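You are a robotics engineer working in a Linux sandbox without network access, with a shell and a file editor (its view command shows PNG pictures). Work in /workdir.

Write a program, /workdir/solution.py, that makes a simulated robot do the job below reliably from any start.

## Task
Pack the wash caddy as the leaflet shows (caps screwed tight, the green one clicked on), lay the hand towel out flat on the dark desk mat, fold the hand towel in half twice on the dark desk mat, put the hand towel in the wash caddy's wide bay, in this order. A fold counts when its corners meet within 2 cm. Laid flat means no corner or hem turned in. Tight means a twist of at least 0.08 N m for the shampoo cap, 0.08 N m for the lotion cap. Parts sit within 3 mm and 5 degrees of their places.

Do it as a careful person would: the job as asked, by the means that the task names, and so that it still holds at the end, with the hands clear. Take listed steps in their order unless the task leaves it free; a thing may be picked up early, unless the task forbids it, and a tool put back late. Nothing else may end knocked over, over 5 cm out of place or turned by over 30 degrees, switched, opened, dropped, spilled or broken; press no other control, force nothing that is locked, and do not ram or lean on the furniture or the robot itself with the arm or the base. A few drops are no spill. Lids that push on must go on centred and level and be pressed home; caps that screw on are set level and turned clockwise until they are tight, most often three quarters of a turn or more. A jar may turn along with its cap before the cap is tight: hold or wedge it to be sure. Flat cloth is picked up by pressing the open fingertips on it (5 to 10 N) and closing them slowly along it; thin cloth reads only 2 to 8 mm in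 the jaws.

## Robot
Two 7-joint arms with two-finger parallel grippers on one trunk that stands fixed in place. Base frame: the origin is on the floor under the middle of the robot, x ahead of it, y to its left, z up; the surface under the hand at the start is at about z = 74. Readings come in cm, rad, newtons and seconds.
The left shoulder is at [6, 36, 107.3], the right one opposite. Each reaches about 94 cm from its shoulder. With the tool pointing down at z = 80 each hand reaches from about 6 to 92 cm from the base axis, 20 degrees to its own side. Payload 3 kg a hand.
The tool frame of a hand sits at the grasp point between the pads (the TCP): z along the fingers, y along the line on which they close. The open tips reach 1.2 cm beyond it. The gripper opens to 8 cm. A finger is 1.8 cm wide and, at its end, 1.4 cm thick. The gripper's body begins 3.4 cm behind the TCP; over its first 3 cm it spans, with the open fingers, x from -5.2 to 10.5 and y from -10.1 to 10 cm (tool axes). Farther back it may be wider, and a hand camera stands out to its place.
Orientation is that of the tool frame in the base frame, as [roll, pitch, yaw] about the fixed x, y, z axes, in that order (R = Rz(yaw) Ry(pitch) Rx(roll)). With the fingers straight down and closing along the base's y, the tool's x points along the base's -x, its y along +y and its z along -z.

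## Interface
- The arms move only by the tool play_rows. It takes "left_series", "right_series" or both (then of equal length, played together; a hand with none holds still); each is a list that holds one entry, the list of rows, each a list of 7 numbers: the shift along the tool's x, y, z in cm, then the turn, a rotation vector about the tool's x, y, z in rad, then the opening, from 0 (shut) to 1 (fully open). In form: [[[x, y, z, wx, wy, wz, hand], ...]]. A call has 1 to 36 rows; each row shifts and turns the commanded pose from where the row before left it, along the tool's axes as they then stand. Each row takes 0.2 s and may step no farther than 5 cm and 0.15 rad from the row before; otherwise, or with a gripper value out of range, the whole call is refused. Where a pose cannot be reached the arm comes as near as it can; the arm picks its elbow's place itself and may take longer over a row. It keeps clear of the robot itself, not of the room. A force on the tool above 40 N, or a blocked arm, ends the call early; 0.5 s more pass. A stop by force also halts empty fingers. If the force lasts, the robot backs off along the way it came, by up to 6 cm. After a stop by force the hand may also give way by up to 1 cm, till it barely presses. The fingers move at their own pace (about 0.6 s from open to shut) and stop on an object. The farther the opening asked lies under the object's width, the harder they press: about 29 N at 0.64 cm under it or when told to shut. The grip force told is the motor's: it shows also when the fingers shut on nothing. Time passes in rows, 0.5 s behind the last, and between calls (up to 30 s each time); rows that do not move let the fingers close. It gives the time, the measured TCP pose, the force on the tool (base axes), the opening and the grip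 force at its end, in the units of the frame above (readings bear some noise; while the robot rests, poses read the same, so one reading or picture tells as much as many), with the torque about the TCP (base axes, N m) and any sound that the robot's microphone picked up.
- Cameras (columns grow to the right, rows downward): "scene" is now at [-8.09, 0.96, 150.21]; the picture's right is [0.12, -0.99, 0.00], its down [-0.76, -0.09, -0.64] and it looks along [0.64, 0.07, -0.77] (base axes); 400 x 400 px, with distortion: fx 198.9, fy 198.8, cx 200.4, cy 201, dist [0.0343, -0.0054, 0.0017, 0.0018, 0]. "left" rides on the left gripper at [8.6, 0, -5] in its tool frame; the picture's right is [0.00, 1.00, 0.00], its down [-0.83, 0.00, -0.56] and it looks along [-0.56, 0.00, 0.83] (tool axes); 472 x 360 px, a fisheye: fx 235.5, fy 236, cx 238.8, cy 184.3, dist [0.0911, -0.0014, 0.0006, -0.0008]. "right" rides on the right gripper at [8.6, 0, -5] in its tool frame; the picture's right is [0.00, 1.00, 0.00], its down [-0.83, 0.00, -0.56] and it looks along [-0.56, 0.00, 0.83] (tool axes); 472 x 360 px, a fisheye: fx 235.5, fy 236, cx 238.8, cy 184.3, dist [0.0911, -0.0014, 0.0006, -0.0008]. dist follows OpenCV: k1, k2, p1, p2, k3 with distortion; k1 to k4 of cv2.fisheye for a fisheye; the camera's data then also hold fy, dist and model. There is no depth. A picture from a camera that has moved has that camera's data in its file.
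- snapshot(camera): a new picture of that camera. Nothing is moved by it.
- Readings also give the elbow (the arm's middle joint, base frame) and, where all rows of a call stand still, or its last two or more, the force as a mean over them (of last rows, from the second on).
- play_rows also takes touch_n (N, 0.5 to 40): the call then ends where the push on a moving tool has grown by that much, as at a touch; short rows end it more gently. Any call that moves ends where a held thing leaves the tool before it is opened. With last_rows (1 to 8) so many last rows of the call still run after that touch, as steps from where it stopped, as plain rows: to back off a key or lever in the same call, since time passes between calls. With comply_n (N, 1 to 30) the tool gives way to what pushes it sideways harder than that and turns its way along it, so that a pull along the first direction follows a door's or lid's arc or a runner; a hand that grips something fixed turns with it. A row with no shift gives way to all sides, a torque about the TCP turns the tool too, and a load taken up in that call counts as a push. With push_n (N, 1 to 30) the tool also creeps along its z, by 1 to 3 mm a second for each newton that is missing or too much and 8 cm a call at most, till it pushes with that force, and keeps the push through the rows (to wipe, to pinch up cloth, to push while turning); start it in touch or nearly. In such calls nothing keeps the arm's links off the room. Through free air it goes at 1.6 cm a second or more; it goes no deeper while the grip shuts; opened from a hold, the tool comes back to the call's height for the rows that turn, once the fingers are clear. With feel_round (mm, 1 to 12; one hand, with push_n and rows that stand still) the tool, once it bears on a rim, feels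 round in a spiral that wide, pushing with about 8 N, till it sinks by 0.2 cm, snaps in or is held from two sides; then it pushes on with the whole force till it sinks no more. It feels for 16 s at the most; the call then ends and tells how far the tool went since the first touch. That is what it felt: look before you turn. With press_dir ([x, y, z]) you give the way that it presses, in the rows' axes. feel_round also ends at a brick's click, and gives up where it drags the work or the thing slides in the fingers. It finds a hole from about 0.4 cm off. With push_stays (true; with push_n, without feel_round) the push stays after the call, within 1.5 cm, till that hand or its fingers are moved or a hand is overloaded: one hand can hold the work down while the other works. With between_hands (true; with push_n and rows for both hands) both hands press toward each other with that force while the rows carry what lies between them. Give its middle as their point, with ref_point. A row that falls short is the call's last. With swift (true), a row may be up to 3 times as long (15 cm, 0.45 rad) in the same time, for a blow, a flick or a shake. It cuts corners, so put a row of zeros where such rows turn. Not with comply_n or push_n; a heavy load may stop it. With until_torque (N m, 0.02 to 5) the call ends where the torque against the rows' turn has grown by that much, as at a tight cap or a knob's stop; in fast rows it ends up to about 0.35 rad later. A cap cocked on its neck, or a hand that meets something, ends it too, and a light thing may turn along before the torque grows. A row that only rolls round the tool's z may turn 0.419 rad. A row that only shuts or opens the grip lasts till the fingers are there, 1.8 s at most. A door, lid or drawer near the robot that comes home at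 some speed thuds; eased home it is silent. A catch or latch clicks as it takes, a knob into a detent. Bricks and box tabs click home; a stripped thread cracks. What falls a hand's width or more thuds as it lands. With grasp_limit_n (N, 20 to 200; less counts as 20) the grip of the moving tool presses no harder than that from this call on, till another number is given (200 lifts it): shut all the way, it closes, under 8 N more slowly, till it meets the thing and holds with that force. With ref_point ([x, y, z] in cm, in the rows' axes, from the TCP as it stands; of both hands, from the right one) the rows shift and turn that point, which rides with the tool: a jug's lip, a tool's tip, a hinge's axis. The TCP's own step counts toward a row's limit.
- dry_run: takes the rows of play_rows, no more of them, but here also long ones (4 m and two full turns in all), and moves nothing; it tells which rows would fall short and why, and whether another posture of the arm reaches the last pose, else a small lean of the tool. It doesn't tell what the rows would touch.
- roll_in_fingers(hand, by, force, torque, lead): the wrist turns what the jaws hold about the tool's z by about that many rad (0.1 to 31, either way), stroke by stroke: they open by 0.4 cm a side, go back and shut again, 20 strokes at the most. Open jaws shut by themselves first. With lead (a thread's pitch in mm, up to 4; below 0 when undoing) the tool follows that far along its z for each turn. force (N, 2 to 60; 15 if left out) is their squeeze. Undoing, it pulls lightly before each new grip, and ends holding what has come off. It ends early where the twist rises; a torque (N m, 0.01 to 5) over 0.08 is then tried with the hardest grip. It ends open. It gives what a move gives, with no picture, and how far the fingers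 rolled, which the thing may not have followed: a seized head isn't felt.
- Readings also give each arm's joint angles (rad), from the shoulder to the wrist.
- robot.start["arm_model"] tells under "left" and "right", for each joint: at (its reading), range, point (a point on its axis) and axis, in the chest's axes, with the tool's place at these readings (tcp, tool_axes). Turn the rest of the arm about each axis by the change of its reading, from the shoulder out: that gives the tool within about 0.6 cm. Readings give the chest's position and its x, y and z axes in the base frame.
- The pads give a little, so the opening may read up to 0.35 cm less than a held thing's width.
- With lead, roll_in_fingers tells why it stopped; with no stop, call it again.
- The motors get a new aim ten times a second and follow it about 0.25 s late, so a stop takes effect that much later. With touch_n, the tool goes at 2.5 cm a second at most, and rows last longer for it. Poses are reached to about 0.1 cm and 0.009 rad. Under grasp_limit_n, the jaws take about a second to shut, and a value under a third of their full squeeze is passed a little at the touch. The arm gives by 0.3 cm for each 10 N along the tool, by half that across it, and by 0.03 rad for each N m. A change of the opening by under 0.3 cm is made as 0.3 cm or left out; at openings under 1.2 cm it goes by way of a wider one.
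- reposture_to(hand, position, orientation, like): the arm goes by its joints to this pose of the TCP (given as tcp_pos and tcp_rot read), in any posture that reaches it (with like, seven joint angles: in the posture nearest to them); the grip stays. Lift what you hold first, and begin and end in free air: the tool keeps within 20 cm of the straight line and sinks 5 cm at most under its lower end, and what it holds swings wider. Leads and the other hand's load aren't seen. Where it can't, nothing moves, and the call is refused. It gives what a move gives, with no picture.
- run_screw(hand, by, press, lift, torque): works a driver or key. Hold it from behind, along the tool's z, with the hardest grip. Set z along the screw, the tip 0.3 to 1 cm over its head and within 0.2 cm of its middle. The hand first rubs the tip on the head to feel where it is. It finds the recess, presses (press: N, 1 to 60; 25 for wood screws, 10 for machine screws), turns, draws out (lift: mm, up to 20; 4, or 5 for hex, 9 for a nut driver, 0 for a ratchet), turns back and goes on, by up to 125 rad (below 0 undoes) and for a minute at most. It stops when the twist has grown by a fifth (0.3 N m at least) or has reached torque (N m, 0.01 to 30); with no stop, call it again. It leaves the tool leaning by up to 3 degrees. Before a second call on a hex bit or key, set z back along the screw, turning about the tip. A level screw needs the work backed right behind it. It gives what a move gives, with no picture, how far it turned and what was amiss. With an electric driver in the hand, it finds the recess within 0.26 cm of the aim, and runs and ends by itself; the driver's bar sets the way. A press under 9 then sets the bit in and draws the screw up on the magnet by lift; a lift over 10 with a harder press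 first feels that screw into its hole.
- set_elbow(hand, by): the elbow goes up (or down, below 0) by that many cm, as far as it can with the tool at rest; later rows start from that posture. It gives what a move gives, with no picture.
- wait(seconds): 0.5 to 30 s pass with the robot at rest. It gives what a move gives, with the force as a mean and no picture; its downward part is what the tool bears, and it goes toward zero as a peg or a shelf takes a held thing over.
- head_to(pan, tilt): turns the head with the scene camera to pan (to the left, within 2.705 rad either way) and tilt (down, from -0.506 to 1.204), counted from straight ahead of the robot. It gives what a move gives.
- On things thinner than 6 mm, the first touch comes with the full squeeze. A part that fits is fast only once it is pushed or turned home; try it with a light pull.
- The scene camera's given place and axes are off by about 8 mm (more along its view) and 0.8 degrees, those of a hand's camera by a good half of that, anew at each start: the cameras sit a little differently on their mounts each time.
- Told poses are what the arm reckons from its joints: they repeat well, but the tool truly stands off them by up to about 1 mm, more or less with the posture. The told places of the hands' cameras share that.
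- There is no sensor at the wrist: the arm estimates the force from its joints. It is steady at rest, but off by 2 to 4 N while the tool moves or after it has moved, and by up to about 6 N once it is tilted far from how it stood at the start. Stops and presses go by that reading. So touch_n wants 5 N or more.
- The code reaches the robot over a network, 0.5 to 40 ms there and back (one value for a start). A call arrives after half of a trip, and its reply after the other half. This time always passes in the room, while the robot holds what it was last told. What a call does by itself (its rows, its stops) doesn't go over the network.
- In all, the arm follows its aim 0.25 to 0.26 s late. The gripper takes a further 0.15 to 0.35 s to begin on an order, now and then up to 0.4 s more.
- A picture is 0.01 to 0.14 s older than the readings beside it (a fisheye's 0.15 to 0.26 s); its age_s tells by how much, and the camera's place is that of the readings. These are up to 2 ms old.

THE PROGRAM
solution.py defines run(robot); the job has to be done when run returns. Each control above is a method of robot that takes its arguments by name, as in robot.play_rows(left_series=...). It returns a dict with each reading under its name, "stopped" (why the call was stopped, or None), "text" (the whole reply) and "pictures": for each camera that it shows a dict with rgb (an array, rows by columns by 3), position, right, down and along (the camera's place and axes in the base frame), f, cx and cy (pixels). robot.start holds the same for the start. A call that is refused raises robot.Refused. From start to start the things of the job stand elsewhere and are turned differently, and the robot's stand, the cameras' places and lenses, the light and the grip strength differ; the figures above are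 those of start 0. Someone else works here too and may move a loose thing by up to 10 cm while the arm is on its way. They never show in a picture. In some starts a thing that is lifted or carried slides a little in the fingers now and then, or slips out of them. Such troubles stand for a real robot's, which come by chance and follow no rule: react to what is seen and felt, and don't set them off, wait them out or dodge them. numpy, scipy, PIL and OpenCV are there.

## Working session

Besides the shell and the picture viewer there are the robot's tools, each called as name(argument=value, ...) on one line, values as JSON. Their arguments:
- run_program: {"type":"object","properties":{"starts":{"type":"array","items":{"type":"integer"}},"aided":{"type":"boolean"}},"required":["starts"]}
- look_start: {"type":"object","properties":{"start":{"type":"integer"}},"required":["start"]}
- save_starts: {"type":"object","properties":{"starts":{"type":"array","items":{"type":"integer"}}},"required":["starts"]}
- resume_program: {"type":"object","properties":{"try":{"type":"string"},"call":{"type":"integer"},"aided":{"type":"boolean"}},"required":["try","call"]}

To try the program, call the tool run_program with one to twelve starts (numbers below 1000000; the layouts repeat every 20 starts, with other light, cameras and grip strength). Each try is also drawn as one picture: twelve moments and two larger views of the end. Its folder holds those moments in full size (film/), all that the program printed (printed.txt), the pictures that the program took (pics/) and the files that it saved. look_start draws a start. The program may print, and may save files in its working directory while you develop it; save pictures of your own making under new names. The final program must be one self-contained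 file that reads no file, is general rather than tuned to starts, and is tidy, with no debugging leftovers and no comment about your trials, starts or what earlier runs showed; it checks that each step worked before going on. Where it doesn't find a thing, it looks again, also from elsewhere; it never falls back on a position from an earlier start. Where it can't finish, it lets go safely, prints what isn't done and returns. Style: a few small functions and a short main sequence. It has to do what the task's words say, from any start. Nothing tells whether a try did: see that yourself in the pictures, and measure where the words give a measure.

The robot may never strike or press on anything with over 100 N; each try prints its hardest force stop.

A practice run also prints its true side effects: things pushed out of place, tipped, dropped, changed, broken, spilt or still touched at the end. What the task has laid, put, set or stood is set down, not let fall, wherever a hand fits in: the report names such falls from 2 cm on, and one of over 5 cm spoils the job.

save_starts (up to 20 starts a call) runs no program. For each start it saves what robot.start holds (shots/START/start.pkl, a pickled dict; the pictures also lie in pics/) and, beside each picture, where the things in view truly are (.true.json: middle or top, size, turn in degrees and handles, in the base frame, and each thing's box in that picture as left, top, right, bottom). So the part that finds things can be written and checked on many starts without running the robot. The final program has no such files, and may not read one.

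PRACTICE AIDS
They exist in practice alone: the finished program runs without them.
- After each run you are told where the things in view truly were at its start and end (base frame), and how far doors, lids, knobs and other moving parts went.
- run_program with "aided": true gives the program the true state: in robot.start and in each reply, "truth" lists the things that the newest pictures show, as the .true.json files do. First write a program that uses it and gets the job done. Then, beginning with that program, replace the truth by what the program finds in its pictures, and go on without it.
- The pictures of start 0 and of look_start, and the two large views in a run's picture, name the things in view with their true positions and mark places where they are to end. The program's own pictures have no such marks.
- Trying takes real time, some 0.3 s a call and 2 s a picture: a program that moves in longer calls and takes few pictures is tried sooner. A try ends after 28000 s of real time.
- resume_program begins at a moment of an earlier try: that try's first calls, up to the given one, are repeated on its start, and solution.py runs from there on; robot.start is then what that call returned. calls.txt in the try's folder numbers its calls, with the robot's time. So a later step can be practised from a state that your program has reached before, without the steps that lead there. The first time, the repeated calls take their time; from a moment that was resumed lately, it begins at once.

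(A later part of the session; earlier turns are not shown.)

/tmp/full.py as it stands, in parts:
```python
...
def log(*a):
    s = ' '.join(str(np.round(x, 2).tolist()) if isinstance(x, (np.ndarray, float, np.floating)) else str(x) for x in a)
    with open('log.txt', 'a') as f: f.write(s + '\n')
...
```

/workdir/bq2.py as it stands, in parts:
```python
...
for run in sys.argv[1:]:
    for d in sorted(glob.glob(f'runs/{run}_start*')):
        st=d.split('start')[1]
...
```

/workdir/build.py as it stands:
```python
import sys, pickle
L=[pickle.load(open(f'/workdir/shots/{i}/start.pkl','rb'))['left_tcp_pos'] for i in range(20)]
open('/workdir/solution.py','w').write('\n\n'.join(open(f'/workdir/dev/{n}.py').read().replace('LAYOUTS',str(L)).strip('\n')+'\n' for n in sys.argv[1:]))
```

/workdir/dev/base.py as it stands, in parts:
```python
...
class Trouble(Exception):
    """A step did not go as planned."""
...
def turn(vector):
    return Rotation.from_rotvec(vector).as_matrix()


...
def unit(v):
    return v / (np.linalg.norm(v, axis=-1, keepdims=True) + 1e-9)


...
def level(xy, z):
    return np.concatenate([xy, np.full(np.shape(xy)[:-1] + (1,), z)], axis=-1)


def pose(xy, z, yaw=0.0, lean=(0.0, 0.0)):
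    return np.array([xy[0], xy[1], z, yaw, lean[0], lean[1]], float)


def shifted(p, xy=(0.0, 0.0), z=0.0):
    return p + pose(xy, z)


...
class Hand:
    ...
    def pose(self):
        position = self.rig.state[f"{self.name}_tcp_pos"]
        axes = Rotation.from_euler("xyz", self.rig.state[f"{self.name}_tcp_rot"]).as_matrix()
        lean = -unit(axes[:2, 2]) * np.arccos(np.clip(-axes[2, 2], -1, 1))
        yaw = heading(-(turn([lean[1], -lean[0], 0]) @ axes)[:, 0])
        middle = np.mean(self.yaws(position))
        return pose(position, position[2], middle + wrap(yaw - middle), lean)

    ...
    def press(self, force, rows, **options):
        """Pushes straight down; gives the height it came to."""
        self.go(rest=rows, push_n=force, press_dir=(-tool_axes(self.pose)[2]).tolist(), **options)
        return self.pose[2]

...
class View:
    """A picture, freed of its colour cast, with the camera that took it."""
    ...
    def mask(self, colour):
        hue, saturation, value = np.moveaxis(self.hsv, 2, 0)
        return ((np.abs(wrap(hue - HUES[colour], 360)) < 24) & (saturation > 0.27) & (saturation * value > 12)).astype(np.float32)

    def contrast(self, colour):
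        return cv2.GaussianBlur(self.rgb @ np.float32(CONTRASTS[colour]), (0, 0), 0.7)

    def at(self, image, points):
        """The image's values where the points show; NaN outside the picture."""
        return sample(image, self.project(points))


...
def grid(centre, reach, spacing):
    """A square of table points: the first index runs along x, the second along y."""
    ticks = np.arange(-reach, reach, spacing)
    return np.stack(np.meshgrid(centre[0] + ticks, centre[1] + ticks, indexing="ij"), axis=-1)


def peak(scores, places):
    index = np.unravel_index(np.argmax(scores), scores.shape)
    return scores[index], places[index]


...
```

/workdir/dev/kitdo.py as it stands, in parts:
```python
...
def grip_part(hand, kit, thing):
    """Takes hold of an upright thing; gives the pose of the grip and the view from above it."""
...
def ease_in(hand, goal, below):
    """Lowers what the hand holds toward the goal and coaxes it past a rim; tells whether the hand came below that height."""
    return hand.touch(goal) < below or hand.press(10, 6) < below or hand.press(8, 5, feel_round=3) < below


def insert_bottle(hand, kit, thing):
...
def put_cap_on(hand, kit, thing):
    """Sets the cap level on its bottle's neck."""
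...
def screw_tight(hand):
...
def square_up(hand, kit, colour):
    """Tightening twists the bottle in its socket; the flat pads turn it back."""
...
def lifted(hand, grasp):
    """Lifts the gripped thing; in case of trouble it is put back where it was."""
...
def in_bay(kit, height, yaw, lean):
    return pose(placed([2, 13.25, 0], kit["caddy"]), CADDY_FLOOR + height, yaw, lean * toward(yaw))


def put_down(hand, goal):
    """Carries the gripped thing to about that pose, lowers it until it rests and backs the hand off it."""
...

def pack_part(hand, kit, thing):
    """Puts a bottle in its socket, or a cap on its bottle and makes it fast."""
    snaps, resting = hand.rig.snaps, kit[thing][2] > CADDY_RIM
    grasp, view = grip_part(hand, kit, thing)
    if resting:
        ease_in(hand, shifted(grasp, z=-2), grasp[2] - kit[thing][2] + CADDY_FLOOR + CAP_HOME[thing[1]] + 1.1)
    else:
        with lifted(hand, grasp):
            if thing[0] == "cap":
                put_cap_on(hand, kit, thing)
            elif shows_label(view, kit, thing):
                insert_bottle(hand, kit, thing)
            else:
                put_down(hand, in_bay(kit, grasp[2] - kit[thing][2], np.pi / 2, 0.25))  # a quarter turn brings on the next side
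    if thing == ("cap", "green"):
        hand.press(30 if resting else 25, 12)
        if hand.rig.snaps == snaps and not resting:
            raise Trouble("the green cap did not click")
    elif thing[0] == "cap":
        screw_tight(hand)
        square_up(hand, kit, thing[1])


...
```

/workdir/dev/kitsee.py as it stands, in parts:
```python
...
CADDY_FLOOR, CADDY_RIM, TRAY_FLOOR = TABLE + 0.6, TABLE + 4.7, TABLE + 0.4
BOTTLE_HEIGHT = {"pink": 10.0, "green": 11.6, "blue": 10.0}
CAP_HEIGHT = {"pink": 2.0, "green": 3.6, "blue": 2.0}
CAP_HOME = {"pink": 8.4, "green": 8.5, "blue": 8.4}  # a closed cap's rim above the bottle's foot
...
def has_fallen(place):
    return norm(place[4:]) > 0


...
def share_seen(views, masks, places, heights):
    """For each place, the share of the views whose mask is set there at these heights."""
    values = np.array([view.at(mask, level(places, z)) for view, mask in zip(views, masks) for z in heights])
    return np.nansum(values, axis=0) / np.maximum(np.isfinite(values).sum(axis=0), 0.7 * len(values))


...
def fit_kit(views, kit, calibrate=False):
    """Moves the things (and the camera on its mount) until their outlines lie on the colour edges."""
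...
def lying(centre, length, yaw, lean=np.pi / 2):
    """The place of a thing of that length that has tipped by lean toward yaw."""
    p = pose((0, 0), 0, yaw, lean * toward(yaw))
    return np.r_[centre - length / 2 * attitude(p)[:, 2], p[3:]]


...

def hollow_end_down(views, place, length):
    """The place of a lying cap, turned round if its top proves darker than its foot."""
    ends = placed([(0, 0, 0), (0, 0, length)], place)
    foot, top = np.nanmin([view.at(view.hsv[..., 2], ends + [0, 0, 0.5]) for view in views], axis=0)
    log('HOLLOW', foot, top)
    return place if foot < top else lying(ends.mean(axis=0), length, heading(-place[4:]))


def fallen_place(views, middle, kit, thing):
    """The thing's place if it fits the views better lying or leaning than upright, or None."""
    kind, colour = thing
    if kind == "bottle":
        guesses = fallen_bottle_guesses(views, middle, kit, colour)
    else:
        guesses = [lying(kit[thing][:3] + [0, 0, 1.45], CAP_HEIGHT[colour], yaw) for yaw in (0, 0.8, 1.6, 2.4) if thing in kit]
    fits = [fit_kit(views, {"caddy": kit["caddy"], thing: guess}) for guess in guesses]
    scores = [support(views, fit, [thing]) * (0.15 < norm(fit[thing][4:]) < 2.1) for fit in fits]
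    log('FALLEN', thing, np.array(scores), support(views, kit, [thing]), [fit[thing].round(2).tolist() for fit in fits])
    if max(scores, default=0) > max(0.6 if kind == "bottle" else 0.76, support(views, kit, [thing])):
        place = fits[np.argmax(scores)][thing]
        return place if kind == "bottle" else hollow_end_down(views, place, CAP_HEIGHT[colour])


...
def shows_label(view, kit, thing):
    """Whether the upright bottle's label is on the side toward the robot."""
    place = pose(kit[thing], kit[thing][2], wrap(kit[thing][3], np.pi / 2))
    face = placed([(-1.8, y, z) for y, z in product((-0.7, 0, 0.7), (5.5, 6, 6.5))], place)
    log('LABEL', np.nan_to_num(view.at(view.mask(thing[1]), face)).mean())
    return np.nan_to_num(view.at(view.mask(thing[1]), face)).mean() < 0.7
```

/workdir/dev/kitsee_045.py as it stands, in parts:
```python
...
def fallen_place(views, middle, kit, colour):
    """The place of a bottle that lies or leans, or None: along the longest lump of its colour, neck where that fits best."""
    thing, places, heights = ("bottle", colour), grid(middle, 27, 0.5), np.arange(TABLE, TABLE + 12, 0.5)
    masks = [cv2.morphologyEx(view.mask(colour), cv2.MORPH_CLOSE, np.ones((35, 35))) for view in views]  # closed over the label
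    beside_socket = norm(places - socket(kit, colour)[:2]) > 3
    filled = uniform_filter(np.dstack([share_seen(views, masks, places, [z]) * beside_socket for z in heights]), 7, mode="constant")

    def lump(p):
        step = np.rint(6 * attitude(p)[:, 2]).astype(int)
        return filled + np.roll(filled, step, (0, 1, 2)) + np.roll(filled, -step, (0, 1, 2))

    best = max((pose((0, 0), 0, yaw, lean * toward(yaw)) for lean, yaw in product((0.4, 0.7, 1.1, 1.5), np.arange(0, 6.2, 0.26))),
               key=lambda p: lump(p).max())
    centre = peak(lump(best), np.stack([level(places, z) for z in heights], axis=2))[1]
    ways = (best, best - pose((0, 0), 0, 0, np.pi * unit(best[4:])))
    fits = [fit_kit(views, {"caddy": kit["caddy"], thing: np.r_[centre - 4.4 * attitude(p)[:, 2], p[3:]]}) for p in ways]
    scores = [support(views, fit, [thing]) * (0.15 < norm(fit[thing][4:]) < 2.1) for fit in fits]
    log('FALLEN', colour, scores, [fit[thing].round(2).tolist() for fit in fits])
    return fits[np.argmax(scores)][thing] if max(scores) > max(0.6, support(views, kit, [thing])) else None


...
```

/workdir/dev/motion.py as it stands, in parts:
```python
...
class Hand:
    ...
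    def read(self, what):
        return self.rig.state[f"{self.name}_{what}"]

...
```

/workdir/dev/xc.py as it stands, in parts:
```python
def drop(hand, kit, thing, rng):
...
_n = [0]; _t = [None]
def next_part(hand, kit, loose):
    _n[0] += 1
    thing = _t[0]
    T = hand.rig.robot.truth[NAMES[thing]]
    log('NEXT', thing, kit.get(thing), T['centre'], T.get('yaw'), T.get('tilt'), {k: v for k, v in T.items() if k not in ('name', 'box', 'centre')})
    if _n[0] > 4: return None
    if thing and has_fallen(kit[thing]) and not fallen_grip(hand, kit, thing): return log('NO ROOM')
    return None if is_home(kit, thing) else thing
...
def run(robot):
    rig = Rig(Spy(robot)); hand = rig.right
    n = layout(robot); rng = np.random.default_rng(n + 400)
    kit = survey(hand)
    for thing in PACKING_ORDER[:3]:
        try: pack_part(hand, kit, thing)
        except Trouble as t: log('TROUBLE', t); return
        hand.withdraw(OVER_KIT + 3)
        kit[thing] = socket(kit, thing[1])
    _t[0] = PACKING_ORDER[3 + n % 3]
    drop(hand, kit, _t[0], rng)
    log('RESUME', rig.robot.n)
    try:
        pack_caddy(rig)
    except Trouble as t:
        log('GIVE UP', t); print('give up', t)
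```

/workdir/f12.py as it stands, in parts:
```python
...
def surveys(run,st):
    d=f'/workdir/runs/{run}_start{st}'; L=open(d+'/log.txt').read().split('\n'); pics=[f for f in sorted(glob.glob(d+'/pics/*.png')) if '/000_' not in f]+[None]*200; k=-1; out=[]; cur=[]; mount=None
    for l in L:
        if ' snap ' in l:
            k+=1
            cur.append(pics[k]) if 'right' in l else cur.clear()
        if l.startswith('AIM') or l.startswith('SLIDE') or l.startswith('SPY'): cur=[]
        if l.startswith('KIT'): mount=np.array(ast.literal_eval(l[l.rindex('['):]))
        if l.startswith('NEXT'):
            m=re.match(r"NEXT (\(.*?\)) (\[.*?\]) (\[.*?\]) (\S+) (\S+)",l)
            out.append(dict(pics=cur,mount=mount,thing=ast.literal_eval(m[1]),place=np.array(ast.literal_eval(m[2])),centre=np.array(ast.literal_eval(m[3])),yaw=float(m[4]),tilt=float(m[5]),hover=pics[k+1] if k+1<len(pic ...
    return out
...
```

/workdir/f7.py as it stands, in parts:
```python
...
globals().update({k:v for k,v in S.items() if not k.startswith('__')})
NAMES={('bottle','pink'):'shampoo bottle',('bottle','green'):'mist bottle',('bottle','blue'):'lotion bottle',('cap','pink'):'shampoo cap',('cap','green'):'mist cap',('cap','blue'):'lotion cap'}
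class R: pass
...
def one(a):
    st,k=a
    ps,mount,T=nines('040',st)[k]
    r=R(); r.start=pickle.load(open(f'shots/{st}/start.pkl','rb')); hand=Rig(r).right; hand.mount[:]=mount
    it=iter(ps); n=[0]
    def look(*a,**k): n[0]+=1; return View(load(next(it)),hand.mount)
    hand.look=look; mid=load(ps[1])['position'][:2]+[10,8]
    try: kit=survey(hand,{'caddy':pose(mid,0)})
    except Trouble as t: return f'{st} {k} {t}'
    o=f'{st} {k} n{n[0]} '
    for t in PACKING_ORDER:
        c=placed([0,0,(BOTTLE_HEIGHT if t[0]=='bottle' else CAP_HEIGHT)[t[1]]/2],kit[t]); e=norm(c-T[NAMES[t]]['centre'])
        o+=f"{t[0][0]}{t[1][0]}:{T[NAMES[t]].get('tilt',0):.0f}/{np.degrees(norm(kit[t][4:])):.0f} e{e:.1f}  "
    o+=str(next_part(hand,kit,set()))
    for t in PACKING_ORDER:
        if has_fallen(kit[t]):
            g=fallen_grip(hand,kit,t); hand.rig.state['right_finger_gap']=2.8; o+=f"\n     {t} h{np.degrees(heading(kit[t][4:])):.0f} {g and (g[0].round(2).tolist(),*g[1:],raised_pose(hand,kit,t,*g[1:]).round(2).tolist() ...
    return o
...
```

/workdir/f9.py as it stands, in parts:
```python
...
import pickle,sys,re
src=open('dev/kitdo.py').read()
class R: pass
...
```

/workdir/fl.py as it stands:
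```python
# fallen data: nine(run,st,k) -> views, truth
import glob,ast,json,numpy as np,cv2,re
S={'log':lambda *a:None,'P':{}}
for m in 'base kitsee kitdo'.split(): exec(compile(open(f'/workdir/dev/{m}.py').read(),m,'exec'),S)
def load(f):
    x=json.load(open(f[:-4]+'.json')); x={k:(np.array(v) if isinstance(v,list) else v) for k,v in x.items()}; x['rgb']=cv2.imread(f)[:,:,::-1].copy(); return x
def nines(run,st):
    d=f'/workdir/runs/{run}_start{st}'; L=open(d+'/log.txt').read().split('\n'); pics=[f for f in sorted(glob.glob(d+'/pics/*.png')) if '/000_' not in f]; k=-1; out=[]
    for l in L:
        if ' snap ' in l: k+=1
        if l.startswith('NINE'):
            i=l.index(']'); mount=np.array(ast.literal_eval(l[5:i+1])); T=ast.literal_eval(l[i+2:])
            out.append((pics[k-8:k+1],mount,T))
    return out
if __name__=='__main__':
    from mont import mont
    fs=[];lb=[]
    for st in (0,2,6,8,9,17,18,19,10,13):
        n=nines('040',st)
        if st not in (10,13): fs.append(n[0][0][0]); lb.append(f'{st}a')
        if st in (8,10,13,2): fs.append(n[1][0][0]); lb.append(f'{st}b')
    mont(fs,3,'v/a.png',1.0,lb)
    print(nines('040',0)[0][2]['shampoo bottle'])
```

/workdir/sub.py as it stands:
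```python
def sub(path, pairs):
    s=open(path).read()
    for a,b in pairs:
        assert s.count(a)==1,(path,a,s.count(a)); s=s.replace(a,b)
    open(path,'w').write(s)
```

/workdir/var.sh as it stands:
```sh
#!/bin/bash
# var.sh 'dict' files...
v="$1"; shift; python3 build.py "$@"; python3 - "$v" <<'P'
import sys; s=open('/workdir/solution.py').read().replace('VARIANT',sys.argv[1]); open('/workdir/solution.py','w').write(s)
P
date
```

View /workdir/v/a.png

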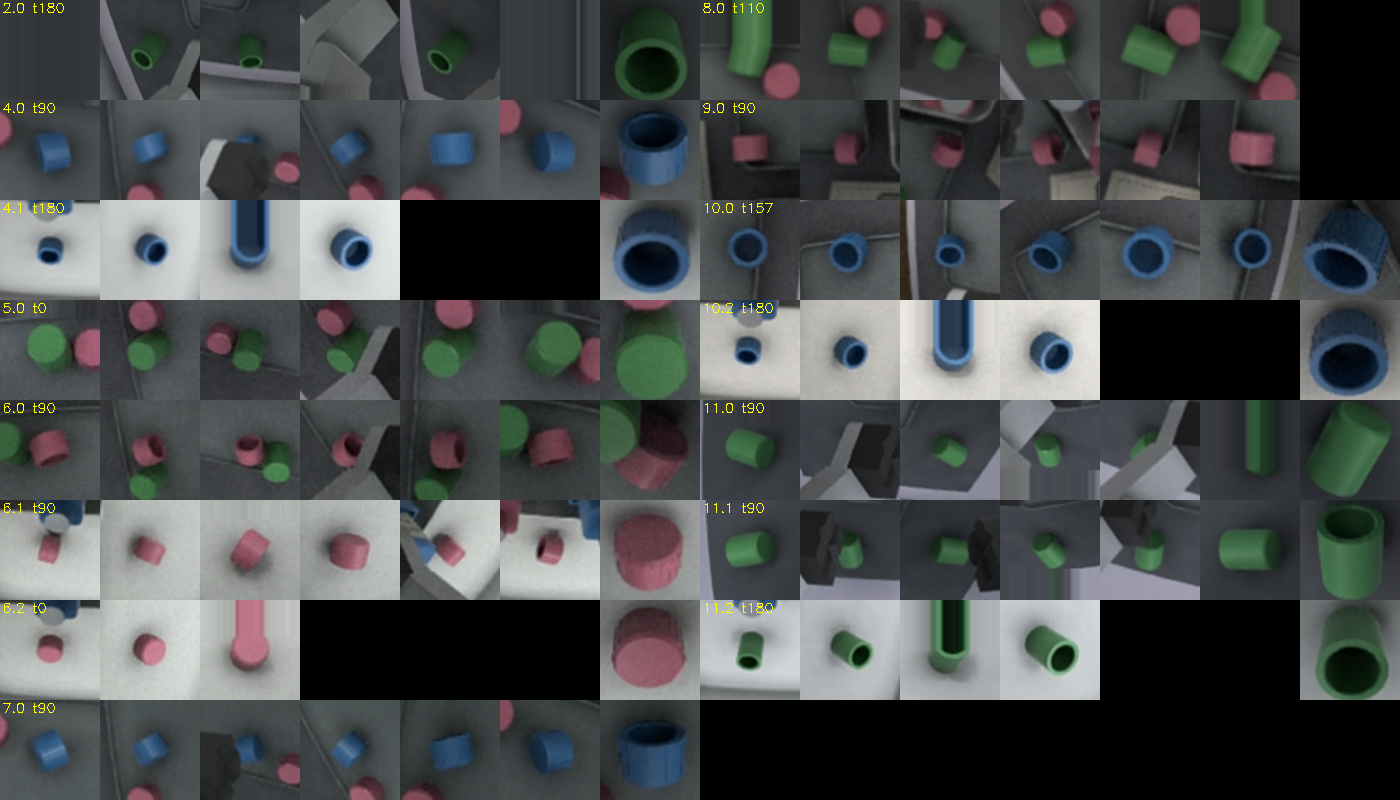

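```bash
cd /workdir; cp dev/kitsee.py dev/kitsee_046.py; cp dev/kitdo.py dev/kitdo_046.py; python3 - <<'E'
from sub import sub
s=open('dev/kitsee.py').read()
a=s.index('def hollow_end_down'); b=s.index('def fallen_place')
open('dev/kitsee.py','w').write(s[:a]+s[b:])
sub('dev/kitsee.py',[
('''    else:
        guesses = [lying(kit[thing][:3] + [0, 0, 1.45], CAP_HEIGHT[colour], yaw) for yaw in (0, 0.8, 1.6, 2.4) if thing in kit]''',
'''    else:  # a cap's outline is the same either way round; its top is taken to point right, as the hand lays it
        guesses = [lying(kit[thing][:3] + [0, 0, 1.45], CAP_HEIGHT[colour], yaw) for yaw in (-0.4, -1.2, -2.0, -2.8) if thing in kit]'''),
('''        place = fits[np.argmax(scores)][thing]
        return place if kind == "bottle" else hollow_end_down(views, place, CAP_HEIGHT[colour])
''','''        return fits[np.argmax(scores)][thing]
'''),
])
open('dev/kitsee.py','a').write('''

def shows_hollow(view, kit, thing):
    """Whether the standing cap is upside down: then its middle is far darker than its rim."""
    top = np.nan_to_num(view.at(view.contrast(thing[1]), level(grid(kit[thing], 1.4, 0.1), kit[thing][2] + CAP_HEIGHT[thing[1]])))
    log('HOLLOW', np.median(top[10:18, 10:18]) / np.percentile(top, 90))
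    return np.median(top[10:18, 10:18]) < 0.7 * np.percentile(top, 90)
''')
sub('dev/kitdo.py',[
('''    snaps, resting = hand.rig.snaps, kit[thing][2] > CADDY_RIM
    grasp, view = grip_part(hand, kit, thing)
    if resting:
        ease_in(hand, shifted(grasp, z=-2), grasp[2] - kit[thing][2] + CADDY_FLOOR + CAP_HOME[thing[1]] + 1.1)
    else:
        with lifted(hand, grasp):
            if thing[0] == "cap":
                put_cap_on(hand, kit, thing)
            elif shows_label(view, kit, thing):
                insert_bottle(hand, kit, thing)
            else:
                put_down(hand, in_bay(kit, grasp[2] - kit[thing][2], np.pi / 2, 0.25))  # a quarter turn brings on the next side
    if thing == ("cap", "green"):
        hand.press(30 if resting else 25, 12)
        if hand.rig.snaps == snaps and not resting:
            raise Trouble("the green cap did not click")
    elif thing[0] == "cap":
        screw_tight(hand)
        square_up(hand, kit, thing[1])
''','''    snaps, resting = hand.rig.snaps, kit[thing][2] > CADDY_RIM
    grasp, view = grip_part(hand, kit, thing)
    if resting:
        ease_in(hand, shifted(grasp, z=-2), grasp[2] - kit[thing][2] + CADDY_FLOOR + CAP_HOME[thing[1]] + 1.1)
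    else:
        with lifted(hand, grasp):
            if thing[0] == "bottle" and not shows_label(view, kit, thing):  # a quarter turn brings on its next side
                return put_down(hand, in_bay(kit, grasp[2] - kit[thing][2], np.pi / 2, 0.25))
            if thing[0] == "cap" and shows_hollow(view, kit, thing):  # laid on its side, it can be raised the other way up
                return put_down(hand, in_bay(kit, 5.3, np.pi / 2, 1.25))
            (insert_bottle if thing[0] == "bottle" else put_cap_on)(hand, kit, thing)
    if thing == ("cap", "green"):
        hand.press(30 if resting else 25, 12)
        if hand.rig.snaps == snaps and not resting:
            raise Trouble("the green cap did not click")
    elif thing[0] == "cap":
        screw_tight(hand)
        square_up(hand, kit, thing[1])
'''),
])
E
cat > f13.py <<'E'
# shows_hollow on all close views of standing caps
from f12 import *
res=[]
S['log']=lambda *a: res.append(a[1]) if a[0]=='HOLLOW' else 0
for st in (2,4,5,6,7,10,11):
    for s in surveys('046',st):
        if s['hover'] and not has_fallen(s['place']) and s['place'][2]<76:
            v=View(load(s['hover']),s['mount']); shows_hollow(v,{s['thing']:s['place']},s['thing']); print(st,s['thing'][1],s['tilt'],round(res[-1],2),end=' | ')
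print()
N={'pink':'shampoo cap','green':'mist cap','blue':'lotion cap'}
for run in ('028','038'):
  for d in sorted(glob.glob(f'runs/{run}_start*')):
    L=open(d+'/log.txt').read().split('\n'); pics=[f for f in sorted(glob.glob(d+'/pics/*.png')) if '/000_' not in f]+[None]*400; k=-1; o=[]
    for l in L:
        if ' snap ' in l: k+=1
        if l.startswith('KIT'): mount=np.array(ast.literal_eval(l[l.rindex('['):]))
        m=re.match(r"AIM \[\('cap', '(\w+)'\)\] (\S+)",l)
        if m and pics[k] and float(m[2])>.5:
            c=m[1]; p=load(pics[k]); v=View(p,mount); th=('cap',c)
            tcp=p['position']+0; ax=v.axes
            g=grid(p['position'][:2]+8.6*unit(p['along'][:2]),4,0.1)
            xy=peak(uniform_filter(share_seen([v],[v.mask(c)],g,TRAY_FLOOR+CAP_HEIGHT[c]*np.array([.1,.9])),25),g)[1]
            kit=fit_kit([v],{th:pose(xy,TRAY_FLOOR)}); shows_hollow(v,kit,th); o.append(f"{c[0]}{res[-1]:.2f}")
    print(d[5:],*o,end=' | ')
E
python3 f13.py
```

```text
2 green 180.0 0.4 | 2 green 180.0 0.42 | 2 green 180.0 0.43 | 2 green 180.0 0.39 | 4 blue 180.0 0.31 | 4 blue 180.0 0.32 | 4 blue 180.0 0.33 | 5 green 0.0 0.98 | 6 pink 0.0 0.96 | 7 blue 0.0 0.95 | 10 blue 157.0 0.43 | 10 blue 180.0 0.39 | 10 blue 180.0 0.31 | 11 green 90.0 0.97 | 11 green 180.0 0.37 | 11 green 180.0 0.39 | 
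028_start80 p0.99 b0.98 g0.98 | 028_start81 p0.99 b0.99 g0.98 | 028_start82 p0.99 b0.97 g0.97 | 028_start83 p0.98 b0.98 g0.97 | 028_start84 p0.98 b0.98 g0.98 | 028_start86 p0.98 b0.99 g0.99 | 028_start87 p0.98 b0.99 g0.99 | 028_start88 p0.98 b0.99 g0.99 | 028_start89 p0.99 b0.97 g0.97 | 028_start93 p0.99 b0.99 g0.99 | 028_start98 p0.99 b0.98 g0.99 | 028_start99 p0.98 b0.98 g0.97 | 038_start111 p0.99 b0.97 g0.97 | 038_start112 p1.00 b0.99 g0.99 | 038_start113 p0.99 b0.99 g0.97 | 038_start114 p0.99 b0.99 g0.98 | 038_start115 p0.99 b0.98 g0.98 | 038_start116 p1.00 b0.99 g0.97 | 038_start117 p0.98 b0.97 g0.97 | 038_start118 p0.98 b0.97 g0.97 | 038_start120 p0.98 b0.98 g0.99 | 038_start121 p0.99 b0.98 g0.99 | 038_start126 p0.99 b0.98 g0.98 | 038_start139 p0.99 b0.99 g0.98 | 
```

```bash
cd /workdir; python3 - <<'E'
from sub import sub
sub('dev/kitdo.py',[
('''            if thing[0] == "bottle" and not shows_label(view, kit, thing):  # a quarter turn brings on its next side
                return put_down(hand, in_bay(kit, grasp[2] - kit[thing][2], np.pi / 2, 0.25))
            if thing[0] == "cap" and shows_hollow(view, kit, thing):  # laid on its side, it can be raised the other way up
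                return put_down(hand, in_bay(kit, 5.3, np.pi / 2, 1.25))
            (insert_bottle if thing[0] == "bottle" else put_cap_on)(hand, kit, thing)
''','''            turn_if_wrong(hand, kit, thing, view)
            (insert_bottle if thing[0] == "bottle" else put_cap_on)(hand, kit, thing)
'''),
('''def pack_part(hand, kit, thing):''','''def turn_if_wrong(hand, kit, thing, view):
    """If the gripped thing stood the wrong way round, sets it down in the bay with a quarter turn."""
    if thing[0] == "bottle" and not shows_label(view, kit, thing):
        put_down(hand, in_bay(kit, BOTTLE_HEIGHT[thing[1]] - 3.0, np.pi / 2, 0.25))
        raise Trouble(f"{thing} stood with its label away")
    if thing[0] == "cap" and shows_hollow(view, kit, thing):
        put_down(hand, in_bay(kit, 5.3, np.pi / 2, 1.25))
        raise Trouble(f"{thing} stood upside down")


def pack_part(hand, kit, thing):'''),
])
sub('dev/xc.py',[("if _n[0] > 4:","if _n[0] > 7:"),("    drop(hand, kit, _t[0], rng)\n","    try: drop(hand, kit, _t[0], rng)\n    except Trouble as t: log('TROUBLE', t); return\n"),
("        except Trouble as t: log('TROUBLE', t); return\n        hand.withdraw","        except Trouble as t: log('TROUBLE', t); return\n        hand.withdraw")])
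E
./var.sh "{}" base dbg kitsee kitdo xc
```

```text
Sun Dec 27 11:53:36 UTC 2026
```

run_program(starts=[2,4,6,10,11,14,17,18,19], aided=true)

```text
start 2: the program ran to its end; ended at 140 s after 78 calls; force stops 0; side effects: none; picture: runs/047_start2/film.png
truly, at the start (base frame, cm): shampoo bottle middle [45.0, -32.8, 79.4], turned -90.0 degrees; lotion bottle middle [62.0, -32.8, 79.4], turned -90.0 degrees; mist bottle middle [53.5, -32.8, 80.2], turned -90.0 degrees; shampoo cap middle [53.5, -39.5, 75.4], turned -90.0 degrees; lotion cap middle [45.0, -39.5, 75.4], turned -90.0 degrees; mist cap middle [62.0, -39.5, 76.2], turned -90.0 degrees; hand towel middle [54.9, 26.5, 76.6], its own corners [[47.3, 36.1, 74.3], [59.6, 33.6, 74.3], [69.5, 22.6, 74.6], [53.3, 33.6, 76.8]], 23% lying open; dark desk mat top [58.5, 4.0, 74.0], turned -90.0 degrees; wash caddy's wide bay top [53.5, -7.4, 74.6], turned -90.0 degrees; bottle tray middle [53.5, -36.0, 74.6], turned -90.0 degrees; wash caddy middle [53.5, -12.0, 76.3], turned -90.0 degrees; wash caddy leaflet middle [82.3, -11.5, 87.3], turned -92.0 degrees
truly, at the end (base frame, cm): shampoo bottle middle [61.6, -21.9, 79.6], turned -90.0 degrees; lotion bottle middle [53.5, -21.9, 79.6], turned -90.0 degrees; mist bottle middle [45.3, -21.7, 80.4], turned -90.0 degrees; shampoo cap middle [53.5, -39.5, 75.4], turned -90.0 degrees; lotion cap middle [45.0, -39.5, 75.4], turned -90.0 degrees; mist cap middle [83.7, -43.1, 75.5], turned -143.0 degrees; hand towel middle [54.9, 26.5, 76.6], its own corners [[47.3, 36.1, 74.3], [59.6, 33.6, 74.3], [69.5, 22.6, 74.6], [53.3, 33.6, 76.8]], 23% lying open; dark desk mat top [58.5, 4.0, 74.0], turned -90.0 degrees; wash caddy's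 wide bay top [53.5, -7.4, 74.6], turned -90.0 degrees; wash caddy middle [53.5, -12.0, 76.3], turned -90.0 degrees; bottle tray middle [53.5, -36.0, 74.6], turned -90.0 degrees; wash caddy leaflet middle [82.3, -11.5, 87.3], turned -92.0 degrees
give up cannot find [('cap', 'green')]

start 4: the program ran to its end; ended at 353 s after 157 calls; force stops 0; side effects: none; picture: runs/047_start4/film.png
truly, at the start (base frame, cm): shampoo bottle middle [40.0, -37.8, 79.4], turned -90.0 degrees; lotion bottle middle [57.0, -37.8, 79.4], turned -90.0 degrees; mist bottle middle [48.5, -37.8, 80.2], turned -90.0 degrees; shampoo cap middle [48.5, -44.5, 75.4], turned -90.0 degrees; lotion cap middle [40.0, -44.5, 75.4], turned -90.0 degrees; mist cap middle [57.0, -44.5, 76.2], turned -90.0 degrees; hand towel middle [49.9, 21.5, 76.6], its own corners [[42.3, 31.1, 74.3], [54.6, 28.6, 74.3], [64.5, 17.6, 74.6], [48.3, 28.6, 76.8]], 23% lying open; dark desk mat top [53.5, -1.0, 74.0], turned -90.0 degrees; wash caddy's wide bay top [48.5, -12.4, 74.6], turned -90.0 degrees; wash caddy middle [48.5, -17.0, 76.3], turned -90.0 degrees; bottle tray middle [48.5, -41.0, 74.6], turned -90.0 degrees; socket bar switch middle [88.9, 24.8, 82.1], turned to -6.0 degrees (shut -6.0, open 6.0); wash caddy leaflet middle [78.2, -13.7, 87.3], turned -99.0 degrees
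truly, at the end (base frame, cm): shampoo bottle middle [56.6, -26.8, 79.6], turned -90.0 degrees; lotion bottle middle [48.4, -26.8, 79.6], turned -90.0 degrees; mist bottle middle [40.2, -26.8, 80.4], turned -90.0 degrees; shampoo cap middle [48.3, -44.5, 75.4], turned -90.0 degrees; lotion cap middle [48.4, -26.8, 84.0], turned 132.0 degrees; mist cap middle [56.8, -44.5, 76.2], turned -90.0 degrees; hand towel middle [49.9, 21.5, 76.6], its own corners [[42.3, 31.1, 74.3], [54.6, 28.6, 74.3], [64.5, 17.6, 74.6], [48.3, 28.6, 76.8]], 23% lying open; dark desk mat top [53.5, -1.0, 74.0], turned -90.0 degrees; wash caddy's wide bay top [48.5, -12.4, 74.6], turned -90.0 degrees; bottle tray middle [48.3, -41.0, 74.6], turned -90.0 degrees; wash caddy middle [48.5, -17.0, 76.3], turned -90.0 degrees; wash caddy leaflet middle [78.2, -13.7, 87.3], turned -99.0 degrees
truly, parts that move: socket bar switch turns from -6 (shut) to 6 (open) degrees: -6 at the start, -6 to -6 on the way, -6 at the end
trying again: ('cap', 'blue') stood upside down

start 6: the program ran to its end; ended at 519 s after 227 calls; force stops 0; side effects: none; picture: runs/047_start6/film.png
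truly, at the start (base frame, cm): shampoo bottle middle [35.0, -47.8, 79.4], turned -90.0 degrees; lotion bottle middle [52.0, -47.8, 79.4], turned -90.0 degrees; mist bottle middle [43.5, -47.8, 80.2], turned -90.0 degrees; shampoo cap middle [43.5, -54.5, 75.4], turned -90.0 degrees; lotion cap middle [35.0, -54.5, 75.4], turned -90.0 degrees; mist cap middle [52.0, -54.5, 76.2], turned -90.0 degrees; hand towel middle [44.9, 11.5, 76.6], its own corners [[37.3, 21.1, 74.3], [49.6, 18.6, 74.3], [59.5, 7.6, 74.6], [43.3, 18.6, 76.8]], 23% lying open; dark desk mat top [48.5, -11.0, 74.0], turned -90.0 degrees; wash caddy's wide bay top [43.5, -22.4, 74.6], turned -90.0 degrees; wash caddy middle [43.5, -27.0, 76.3], turned -90.0 degrees; socket bar switch middle [83.9, 14.8, 82.1], turned to -6.0 degrees (shut -6.0, open 6.0); wash caddy leaflet middle [71.5, -25.4, 87.3], turned -92.0 degrees; bottle tray middle [43.5, -51.0, 74.6], turned -90.0 degrees
truly, at the end (base frame, cm): shampoo bottle middle [51.6, -36.8, 79.6], turned -90.0 degrees; lotion bottle middle [43.5, -36.9, 79.6], turned -90.0 degrees; mist bottle middle [35.2, -36.8, 80.4], turned -89.0 degrees; shampoo cap middle [51.6, -36.8, 84.0], turned 104.0 degrees; lotion cap middle [35.0, -54.5, 75.4], turned -90.0 degrees; mist cap middle [52.9, -54.2, 76.2], turned -96.0 degrees; hand towel middle [44.9, 11.5, 76.6], its own corners [[37.3, 21.1, 74.3], [49.6, 18.6, 74.3], [59.5, 7.6, 74.6], [43.3, 18.6, 76.8]], 23% lying open; dark desk mat top [48.5, -11.0, 74.0], turned -90.0 degrees; wash caddy's wide bay top [43.5, -22.5, 74.6], turned -90.0 degrees; bottle tray middle [43.5, -51.0, 74.6], turned -90.0 degrees; wash caddy middle [43.5, -27.1, 76.3], turned -90.0 degrees; wash caddy leaflet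 middle [71.5, -25.4, 87.3], turned -92.0 degrees
truly, parts that move: socket bar switch turns from -6 (shut) to 6 (open) degrees: -6 at the start, -6 to -6 on the way, -6 at the end
trying again: ('cap', 'pink') stood upside down
trying again: ('cap', 'pink') stood upside down

start 10: the program ran to its end; ended at 352 s after 159 calls; force stops 0; side effects: none; picture: runs/047_start10/film.png
truly, at the start (base frame, cm): shampoo bottle middle [45.0, -37.8, 79.4], turned -90.0 degrees; lotion bottle middle [62.0, -37.8, 79.4], turned -90.0 degrees; mist bottle middle [53.5, -37.8, 80.2], turned -90.0 degrees; shampoo cap middle [53.5, -44.5, 75.4], turned -90.0 degrees; lotion cap middle [45.0, -44.5, 75.4], turned -90.0 degrees; mist cap middle [62.0, -44.5, 76.2], turned -90.0 degrees; hand towel middle [54.9, 21.5, 76.6], its own corners [[47.3, 31.1, 74.3], [59.6, 28.6, 74.3], [69.5, 17.6, 74.6], [53.3, 28.6, 76.8]], 23% lying open; dark desk mat top [58.5, -1.0, 74.0], turned -90.0 degrees; wash caddy's wide bay top [53.5, -12.4, 74.6], turned -90.0 degrees; wash caddy middle [53.5, -17.0, 76.3], turned -90.0 degrees; bottle tray middle [53.5, -41.0, 74.6], turned -90.0 degrees; wash caddy leaflet middle [82.9, -13.6, 87.3], turned -82.0 degrees
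truly, at the end (base frame, cm): shampoo bottle middle [61.6, -26.9, 79.6], turned -90.0 degrees; lotion bottle middle [53.5, -26.8, 79.6], turned -92.0 degrees; mist bottle middle [45.3, -26.8, 80.4], turned -90.0 degrees; shampoo cap middle [54.2, -43.8, 75.4], turned -91.0 degrees; lotion cap middle [53.5, -26.8, 84.0], turned 103.0 degrees; mist cap middle [62.7, -44.0, 76.2], turned -91.0 degrees; hand towel middle [54.9, 21.5, 76.6], its own corners [[47.3, 31.1, 74.3], [59.6, 28.6, 74.3], [69.5, 17.6, 74.6], [53.3, 28.6, 76.8]], 23% lying open; dark desk mat top [58.5, -1.0, 74.0], turned -90.0 degrees; wash caddy's wide bay top [53.5, -12.4, 74.6], turned -90.0 degrees; bottle tray middle [54.3, -40.3, 74.6], turned -91.0 degrees; wash caddy middle [53.5, -17.0, 76.3], turned -90.0 degrees; wash caddy leaflet middle [82.9, -13.6, 87.3], turned -82.0 degrees
trying again: ('cap', 'blue') stood upside down

start 11: the program ran to its end; ended at 80 s after 48 calls; force stops 0; side effects: none; picture: runs/047_start11/film.png
truly, at the start (base frame, cm): shampoo bottle middle [40.0, -37.8, 79.4], turned -90.0 degrees; lotion bottle middle [57.0, -37.8, 79.4], turned -90.0 degrees; mist bottle middle [48.5, -37.8, 80.2], turned -90.0 degrees; shampoo cap middle [48.5, -44.5, 75.4], turned -90.0 degrees; lotion cap middle [40.0, -44.5, 75.4], turned -90.0 degrees; mist cap middle [57.0, -44.5, 76.2], turned -90.0 degrees; hand towel middle [49.9, 21.5, 76.6], its own corners [[42.3, 31.1, 74.3], [54.6, 28.6, 74.3], [64.5, 17.6, 74.6], [48.3, 28.6, 76.8]], 23% lying open; dark desk mat top [53.5, -1.0, 74.0], turned -90.0 degrees; wash caddy's wide bay top [48.5, -12.4, 74.6], turned -90.0 degrees; wash caddy middle [48.5, -17.0, 76.3], turned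 -90.0 degrees; bottle tray middle [48.5, -41.0, 74.6], turned -90.0 degrees; wash caddy leaflet middle [77.7, -14.3, 87.3], turned -93.0 degrees; socket bar switch middle [88.9, 24.8, 82.1], turned to -6.0 degrees (shut -6.0, open 6.0)
truly, at the end (base frame, cm): shampoo bottle middle [56.7, -26.9, 79.6], turned -90.0 degrees; lotion bottle middle [48.6, -26.9, 79.6], turned -90.0 degrees; mist bottle middle [40.3, -26.9, 80.4], turned -90.0 degrees; shampoo cap middle [48.5, -44.5, 75.4], turned -90.0 degrees; lotion cap middle [40.0, -44.5, 75.4], turned -90.0 degrees; mist cap middle [58.8, -37.9, 76.2], turned -92.0 degrees; hand towel middle [49.9, 21.5, 76.6], its own corners [[42.3, 31.1, 74.3], [54.6, 28.6, 74.3], [64.5, 17.6, 74.6], [48.3, 28.6, 76.8]], 23% lying open; dark desk mat top [53.5, -1.0, 74.0], turned -90.0 degrees; wash caddy's wide bay top [48.5, -12.4, 74.6], turned -90.0 degrees; bottle tray middle [48.5, -41.0, 74.6], turned -90.0 degrees; wash caddy middle [48.5, -17.0, 76.3], turned -90.0 degrees; wash caddy leaflet middle [77.7, -14.3, 87.3], turned -93.0 degrees; socket bar switch middle [88.9, 24.8, 82.1], turned to -6.0 degrees (shut -6.0, open 6.0)
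truly, parts that move: socket bar switch turns from -6 (shut) to 6 (open) degrees: -6 at the start, -6 to -6 on the way, -6 at the end

start 14: the program ran to its end; ended at 111 s after 70 calls; force stops 0; side effects: none; picture: runs/047_start14/film.png
truly, at the start (base frame, cm): shampoo bottle middle [40.0, -37.8, 79.4], turned -90.0 degrees; lotion bottle middle [57.0, -37.8, 79.4], turned -90.0 degrees; mist bottle middle [48.5, -37.8, 80.2], turned -90.0 degrees; shampoo cap middle [48.5, -44.5, 75.4], turned -90.0 degrees; lotion cap middle [40.0, -44.5, 75.4], turned -90.0 degrees; mist cap middle [57.0, -44.5, 76.2], turned -90.0 degrees; hand towel middle [49.9, 21.5, 76.6], its own corners [[42.3, 31.1, 74.3], [54.6, 28.6, 74.3], [64.5, 17.6, 74.6], [48.3, 28.6, 76.8]], 23% lying open; dark desk mat top [53.5, -1.0, 74.0], turned -90.0 degrees; wash caddy's wide bay top [48.5, -12.4, 74.6], turned -90.0 degrees; bottle tray middle [48.5, -41.0, 74.6], turned -90.0 degrees; wash caddy leaflet middle [77.9, -15.3, 87.3], turned -91.0 degrees; wash caddy middle [48.5, -17.0, 76.3], turned -90.0 degrees; socket bar switch middle [88.9, 24.8, 82.1], turned to -6.0 degrees (shut -6.0, open 6.0)
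truly, at the end (base frame, cm): shampoo bottle middle [56.6, -26.9, 79.6], turned -90.0 degrees; lotion bottle middle [48.6, -26.9, 79.6], turned -90.0 degrees; mist bottle middle [40.2, -26.8, 80.4], turned -90.0 degrees; shampoo cap middle [47.8, -44.6, 75.4], turned -91.0 degrees; lotion cap middle [40.0, -44.5, 75.4], turned -90.0 degrees; mist cap middle [53.8, -36.1, 75.8], turned -79.0 degrees; hand towel middle [49.9, 21.5, 76.6], its own corners [[42.3, 31.1, 74.3], [54.6, 28.6, 74.3], [64.5, 17.6, 74.6], [48.3, 28.6, 76.8]], 23% lying open; dark desk mat top [53.5, -1.0, 74.0], turned -90.0 degrees; wash caddy's wide bay top [48.5, -12.4, 74.6], turned -90.0 degrees; bottle tray middle [48.5, -41.0, 74.6], turned -90.0 degrees; wash caddy middle [48.5, -17.0, 76.3], turned -90.0 degrees; wash caddy leaflet middle [77.9, -15.3, 87.3], turned -91.0 degrees; socket bar switch middle [88.9, 24.8, 82.1], turned to -6.0 degrees (shut -6.0, open 6.0)
truly, parts that move: socket bar switch turns from -6 (shut) to 6 (open) degrees: -6 at the start, -6 to -6 on the way, -6 at the end

start 17: the program ran to its end; ended at 143 s after 76 calls; force stops 0; side effects: none; picture: runs/047_start17/film.png
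truly, at the start (base frame, cm): shampoo bottle middle [45.0, -37.8, 79.4], turned -90.0 degrees; lotion bottle middle [62.0, -37.8, 79.4], turned -90.0 degrees; mist bottle middle [53.5, -37.8, 80.2], turned -90.0 degrees; shampoo cap middle [53.5, -44.5, 75.4], turned -90.0 degrees; lotion cap middle [45.0, -44.5, 75.4], turned -90.0 degrees; mist cap middle [62.0, -44.5, 76.2], turned -90.0 degrees; hand towel middle [54.9, 21.5, 76.6], its own corners [[47.3, 31.1, 74.3], [59.6, 28.6, 74.3], [69.5, 17.6, 74.6], [53.3, 28.6, 76.8]], 23% lying open; dark desk mat top [58.5, -1.0, 74.0], turned -90.0 degrees; wash caddy's wide bay top [53.5, -12.4, 74.6], turned -90.0 degrees; wash caddy middle [53.5, -17.0, 76.3], turned -90.0 degrees; bottle tray middle [53.5, -41.0, 74.6], turned -90.0 degrees; wash caddy leaflet middle [80.3, -14.6, 87.3], turned -91.0 degrees; socket bar switch middle [93.9, 24.8, 82.1], turned to -6.0 degrees (shut -6.0, open 6.0)
truly, at the end (base frame, cm): shampoo bottle middle [61.8, -26.7, 79.6], turned -90.0 degrees; lotion bottle middle [53.6, -26.9, 79.6], turned -90.0 degrees; mist bottle middle [45.4, -26.8, 80.4], turned -90.0 degrees; shampoo cap middle [53.5, -44.5, 75.4], turned -90.0 degrees; lotion cap middle [45.0, -44.5, 75.4], turned -90.0 degrees; mist cap middle [44.9, -49.7, 76.0], turned -61.0 degrees; hand towel middle [54.9, 21.5, 76.6], its own corners [[47.3, 31.1, 74.3], [59.6, 28.6, 74.3], [69.5, 17.6, 74.6], [53.3, 28.6, 76.8]], 23% lying open; dark desk mat top [58.5, -1.0, 74.0], turned -90.0 degrees; wash caddy's wide bay top [53.5, -12.4, 74.6], turned -90.0 degrees; wash caddy middle [53.5, -17.0, 76.3], turned -90.0 degrees; bottle tray middle [53.5, -41.0, 74.6], turned -90.0 degrees; wash caddy leaflet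 middle [80.3, -14.6, 87.3], turned -91.0 degrees; socket bar switch middle [93.9, 24.8, 82.1], turned to -6.0 degrees (shut -6.0, open 6.0)
truly, parts that move: socket bar switch turns from -6 (shut) to 6 (open) degrees: -6 at the start, -6 to -6 on the way, -6 at the end
give up cannot find [('cap', 'green')]

start 18: the program ran to its end; ended at 353 s after 156 calls; force stops 0; side effects: none; picture: runs/047_start18/film.png
truly, at the start (base frame, cm): shampoo bottle middle [45.0, -42.8, 79.4], turned -90.0 degrees; lotion bottle middle [62.0, -42.8, 79.4], turned -90.0 degrees; mist bottle middle [53.5, -42.8, 80.2], turned -90.0 degrees; shampoo cap middle [53.5, -49.5, 75.4], turned -90.0 degrees; lotion cap middle [45.0, -49.5, 75.4], turned -90.0 degrees; mist cap middle [62.0, -49.5, 76.2], turned -90.0 degrees; hand towel middle [54.9, 16.5, 76.6], its own corners [[47.3, 26.1, 74.3], [59.6, 23.6, 74.3], [69.5, 12.6, 74.6], [53.3, 23.6, 76.8]], 23% lying open; dark desk mat top [58.5, -6.0, 74.0], turned -90.0 degrees; wash caddy's wide bay top [53.5, -17.4, 74.6], turned -90.0 degrees; wash caddy middle [53.5, -22.0, 76.3], turned -90.0 degrees; bottle tray middle [53.5, -46.0, 74.6], turned -90.0 degrees; wash caddy leaflet middle [83.1, -19.7, 87.3], turned -98.0 degrees; socket bar switch middle [93.9, 19.8, 82.1], turned to -6.0 degrees (shut -6.0, open 6.0)
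truly, at the end (base frame, cm): shampoo bottle middle [61.7, -31.8, 79.6], turned -91.0 degrees; lotion bottle middle [53.5, -31.9, 79.6], turned -90.0 degrees; mist bottle middle [45.3, -31.7, 80.4], turned -91.0 degrees; shampoo cap middle [61.7, -31.8, 84.0], turned 102.0 degrees; lotion cap middle [45.0, -49.5, 75.4], turned -90.0 degrees; mist cap middle [62.0, -49.5, 76.2], turned -90.0 degrees; hand towel middle [54.9, 16.5, 76.6], its own corners [[47.3, 26.1, 74.3], [59.6, 23.6, 74.3], [69.5, 12.6, 74.6], [53.3, 23.6, 76.8]], 23% lying open; dark desk mat top [58.5, -6.0, 74.0], turned -90.0 degrees; wash caddy's wide bay top [53.6, -17.4, 74.6], turned -90.0 degrees; bottle tray middle [53.5, -46.0, 74.6], turned -90.0 degrees; wash caddy middle [53.6, -22.0, 76.3], turned -90.0 degrees; wash caddy leaflet middle [83.1, -19.7, 87.3], turned -98.0 degrees
truly, parts that move: socket bar switch turns from -6 (shut) to 6 (open) degrees: -6 at the start, -6 to -6 on the way, -6 at the end
trying again: ('cap', 'pink') stood upside down

start 19: the program ran to its end; ended at 277 s after 154 calls; force stops 0; side effects: none; picture: runs/047_start19/film.png
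truly, at the start (base frame, cm): shampoo bottle middle [50.0, -47.8, 79.4], turned -90.0 degrees; lotion bottle middle [67.0, -47.8, 79.4], turned -90.0 degrees; mist bottle middle [58.5, -47.8, 80.2], turned -90.0 degrees; shampoo cap middle [58.5, -54.5, 75.4], turned -90.0 degrees; lotion cap middle [50.0, -54.5, 75.4], turned -90.0 degrees; mist cap middle [67.0, -54.5, 76.2], turned -90.0 degrees; hand towel middle [59.9, 11.5, 76.6], its own corners [[52.3, 21.1, 74.3], [64.6, 18.6, 74.3], [74.5, 7.6, 74.6], [58.3, 18.6, 76.8]], 23% lying open; dark desk mat top [63.5, -11.0, 74.0], turned -90.0 degrees; wash caddy's wide bay top [58.5, -22.4, 74.6], turned -90.0 degrees; wash caddy middle [58.5, -27.0, 76.3], turned -90.0 degrees; bottle tray middle [58.5, -51.0, 74.6], turned -90.0 degrees; wash caddy leaflet middle [87.0, -24.2, 87.3], turned -83.0 degrees; socket bar switch middle [98.9, 14.8, 82.1], turned to -6.0 degrees (shut -6.0, open 6.0)
truly, at the end (base frame, cm): shampoo bottle middle [66.7, -36.9, 79.6], turned -90.0 degrees; lotion bottle middle [58.6, -36.9, 79.6], turned -90.0 degrees; mist bottle middle [50.3, -36.9, 80.4], turned -90.0 degrees; shampoo cap middle [60.1, -55.4, 75.4], turned -90.0 degrees; lotion cap middle [56.3, -52.9, 75.4], turned -161.0 degrees; mist cap middle [67.0, -54.5, 76.2], turned -90.0 degrees; hand towel middle [59.9, 11.5, 76.6], its own corners [[52.3, 21.1, 74.3], [64.6, 18.6, 74.3], [74.5, 7.6, 74.6], [58.3, 18.6, 76.8]], 23% lying open; dark desk mat top [63.5, -11.0, 74.0], turned -90.0 degrees; wash caddy's wide bay top [58.5, -22.4, 74.6], turned -90.0 degrees; bottle tray middle [58.5, -51.0, 74.6], turned -90.0 degrees; wash caddy middle [58.5, -27.0, 76.3], turned -90.0 degrees; wash caddy leaflet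 middle [87.0, -24.2, 87.3], turned -83.0 degrees; socket bar switch middle [98.9, 14.8, 82.1], turned to -6.0 degrees (shut -6.0, open 6.0)
truly, parts that move: socket bar switch turns from -6 (shut) to 6 (open) degrees: -6 at the start, -6 to -6 on the way, -6 at the end
trying again: something is in the way of ('cap', 'blue')
trying again: something is in the way of ('cap', 'blue')
trying again: something is in the way of ('cap', 'blue')
trying again: something is in the way of ('cap', 'blue')
trying again: something is in the way of ('cap', 'blue')
trying again: something is in the way of ('cap', 'blue')
trying again: something is in the way of ('cap', 'blue')
```

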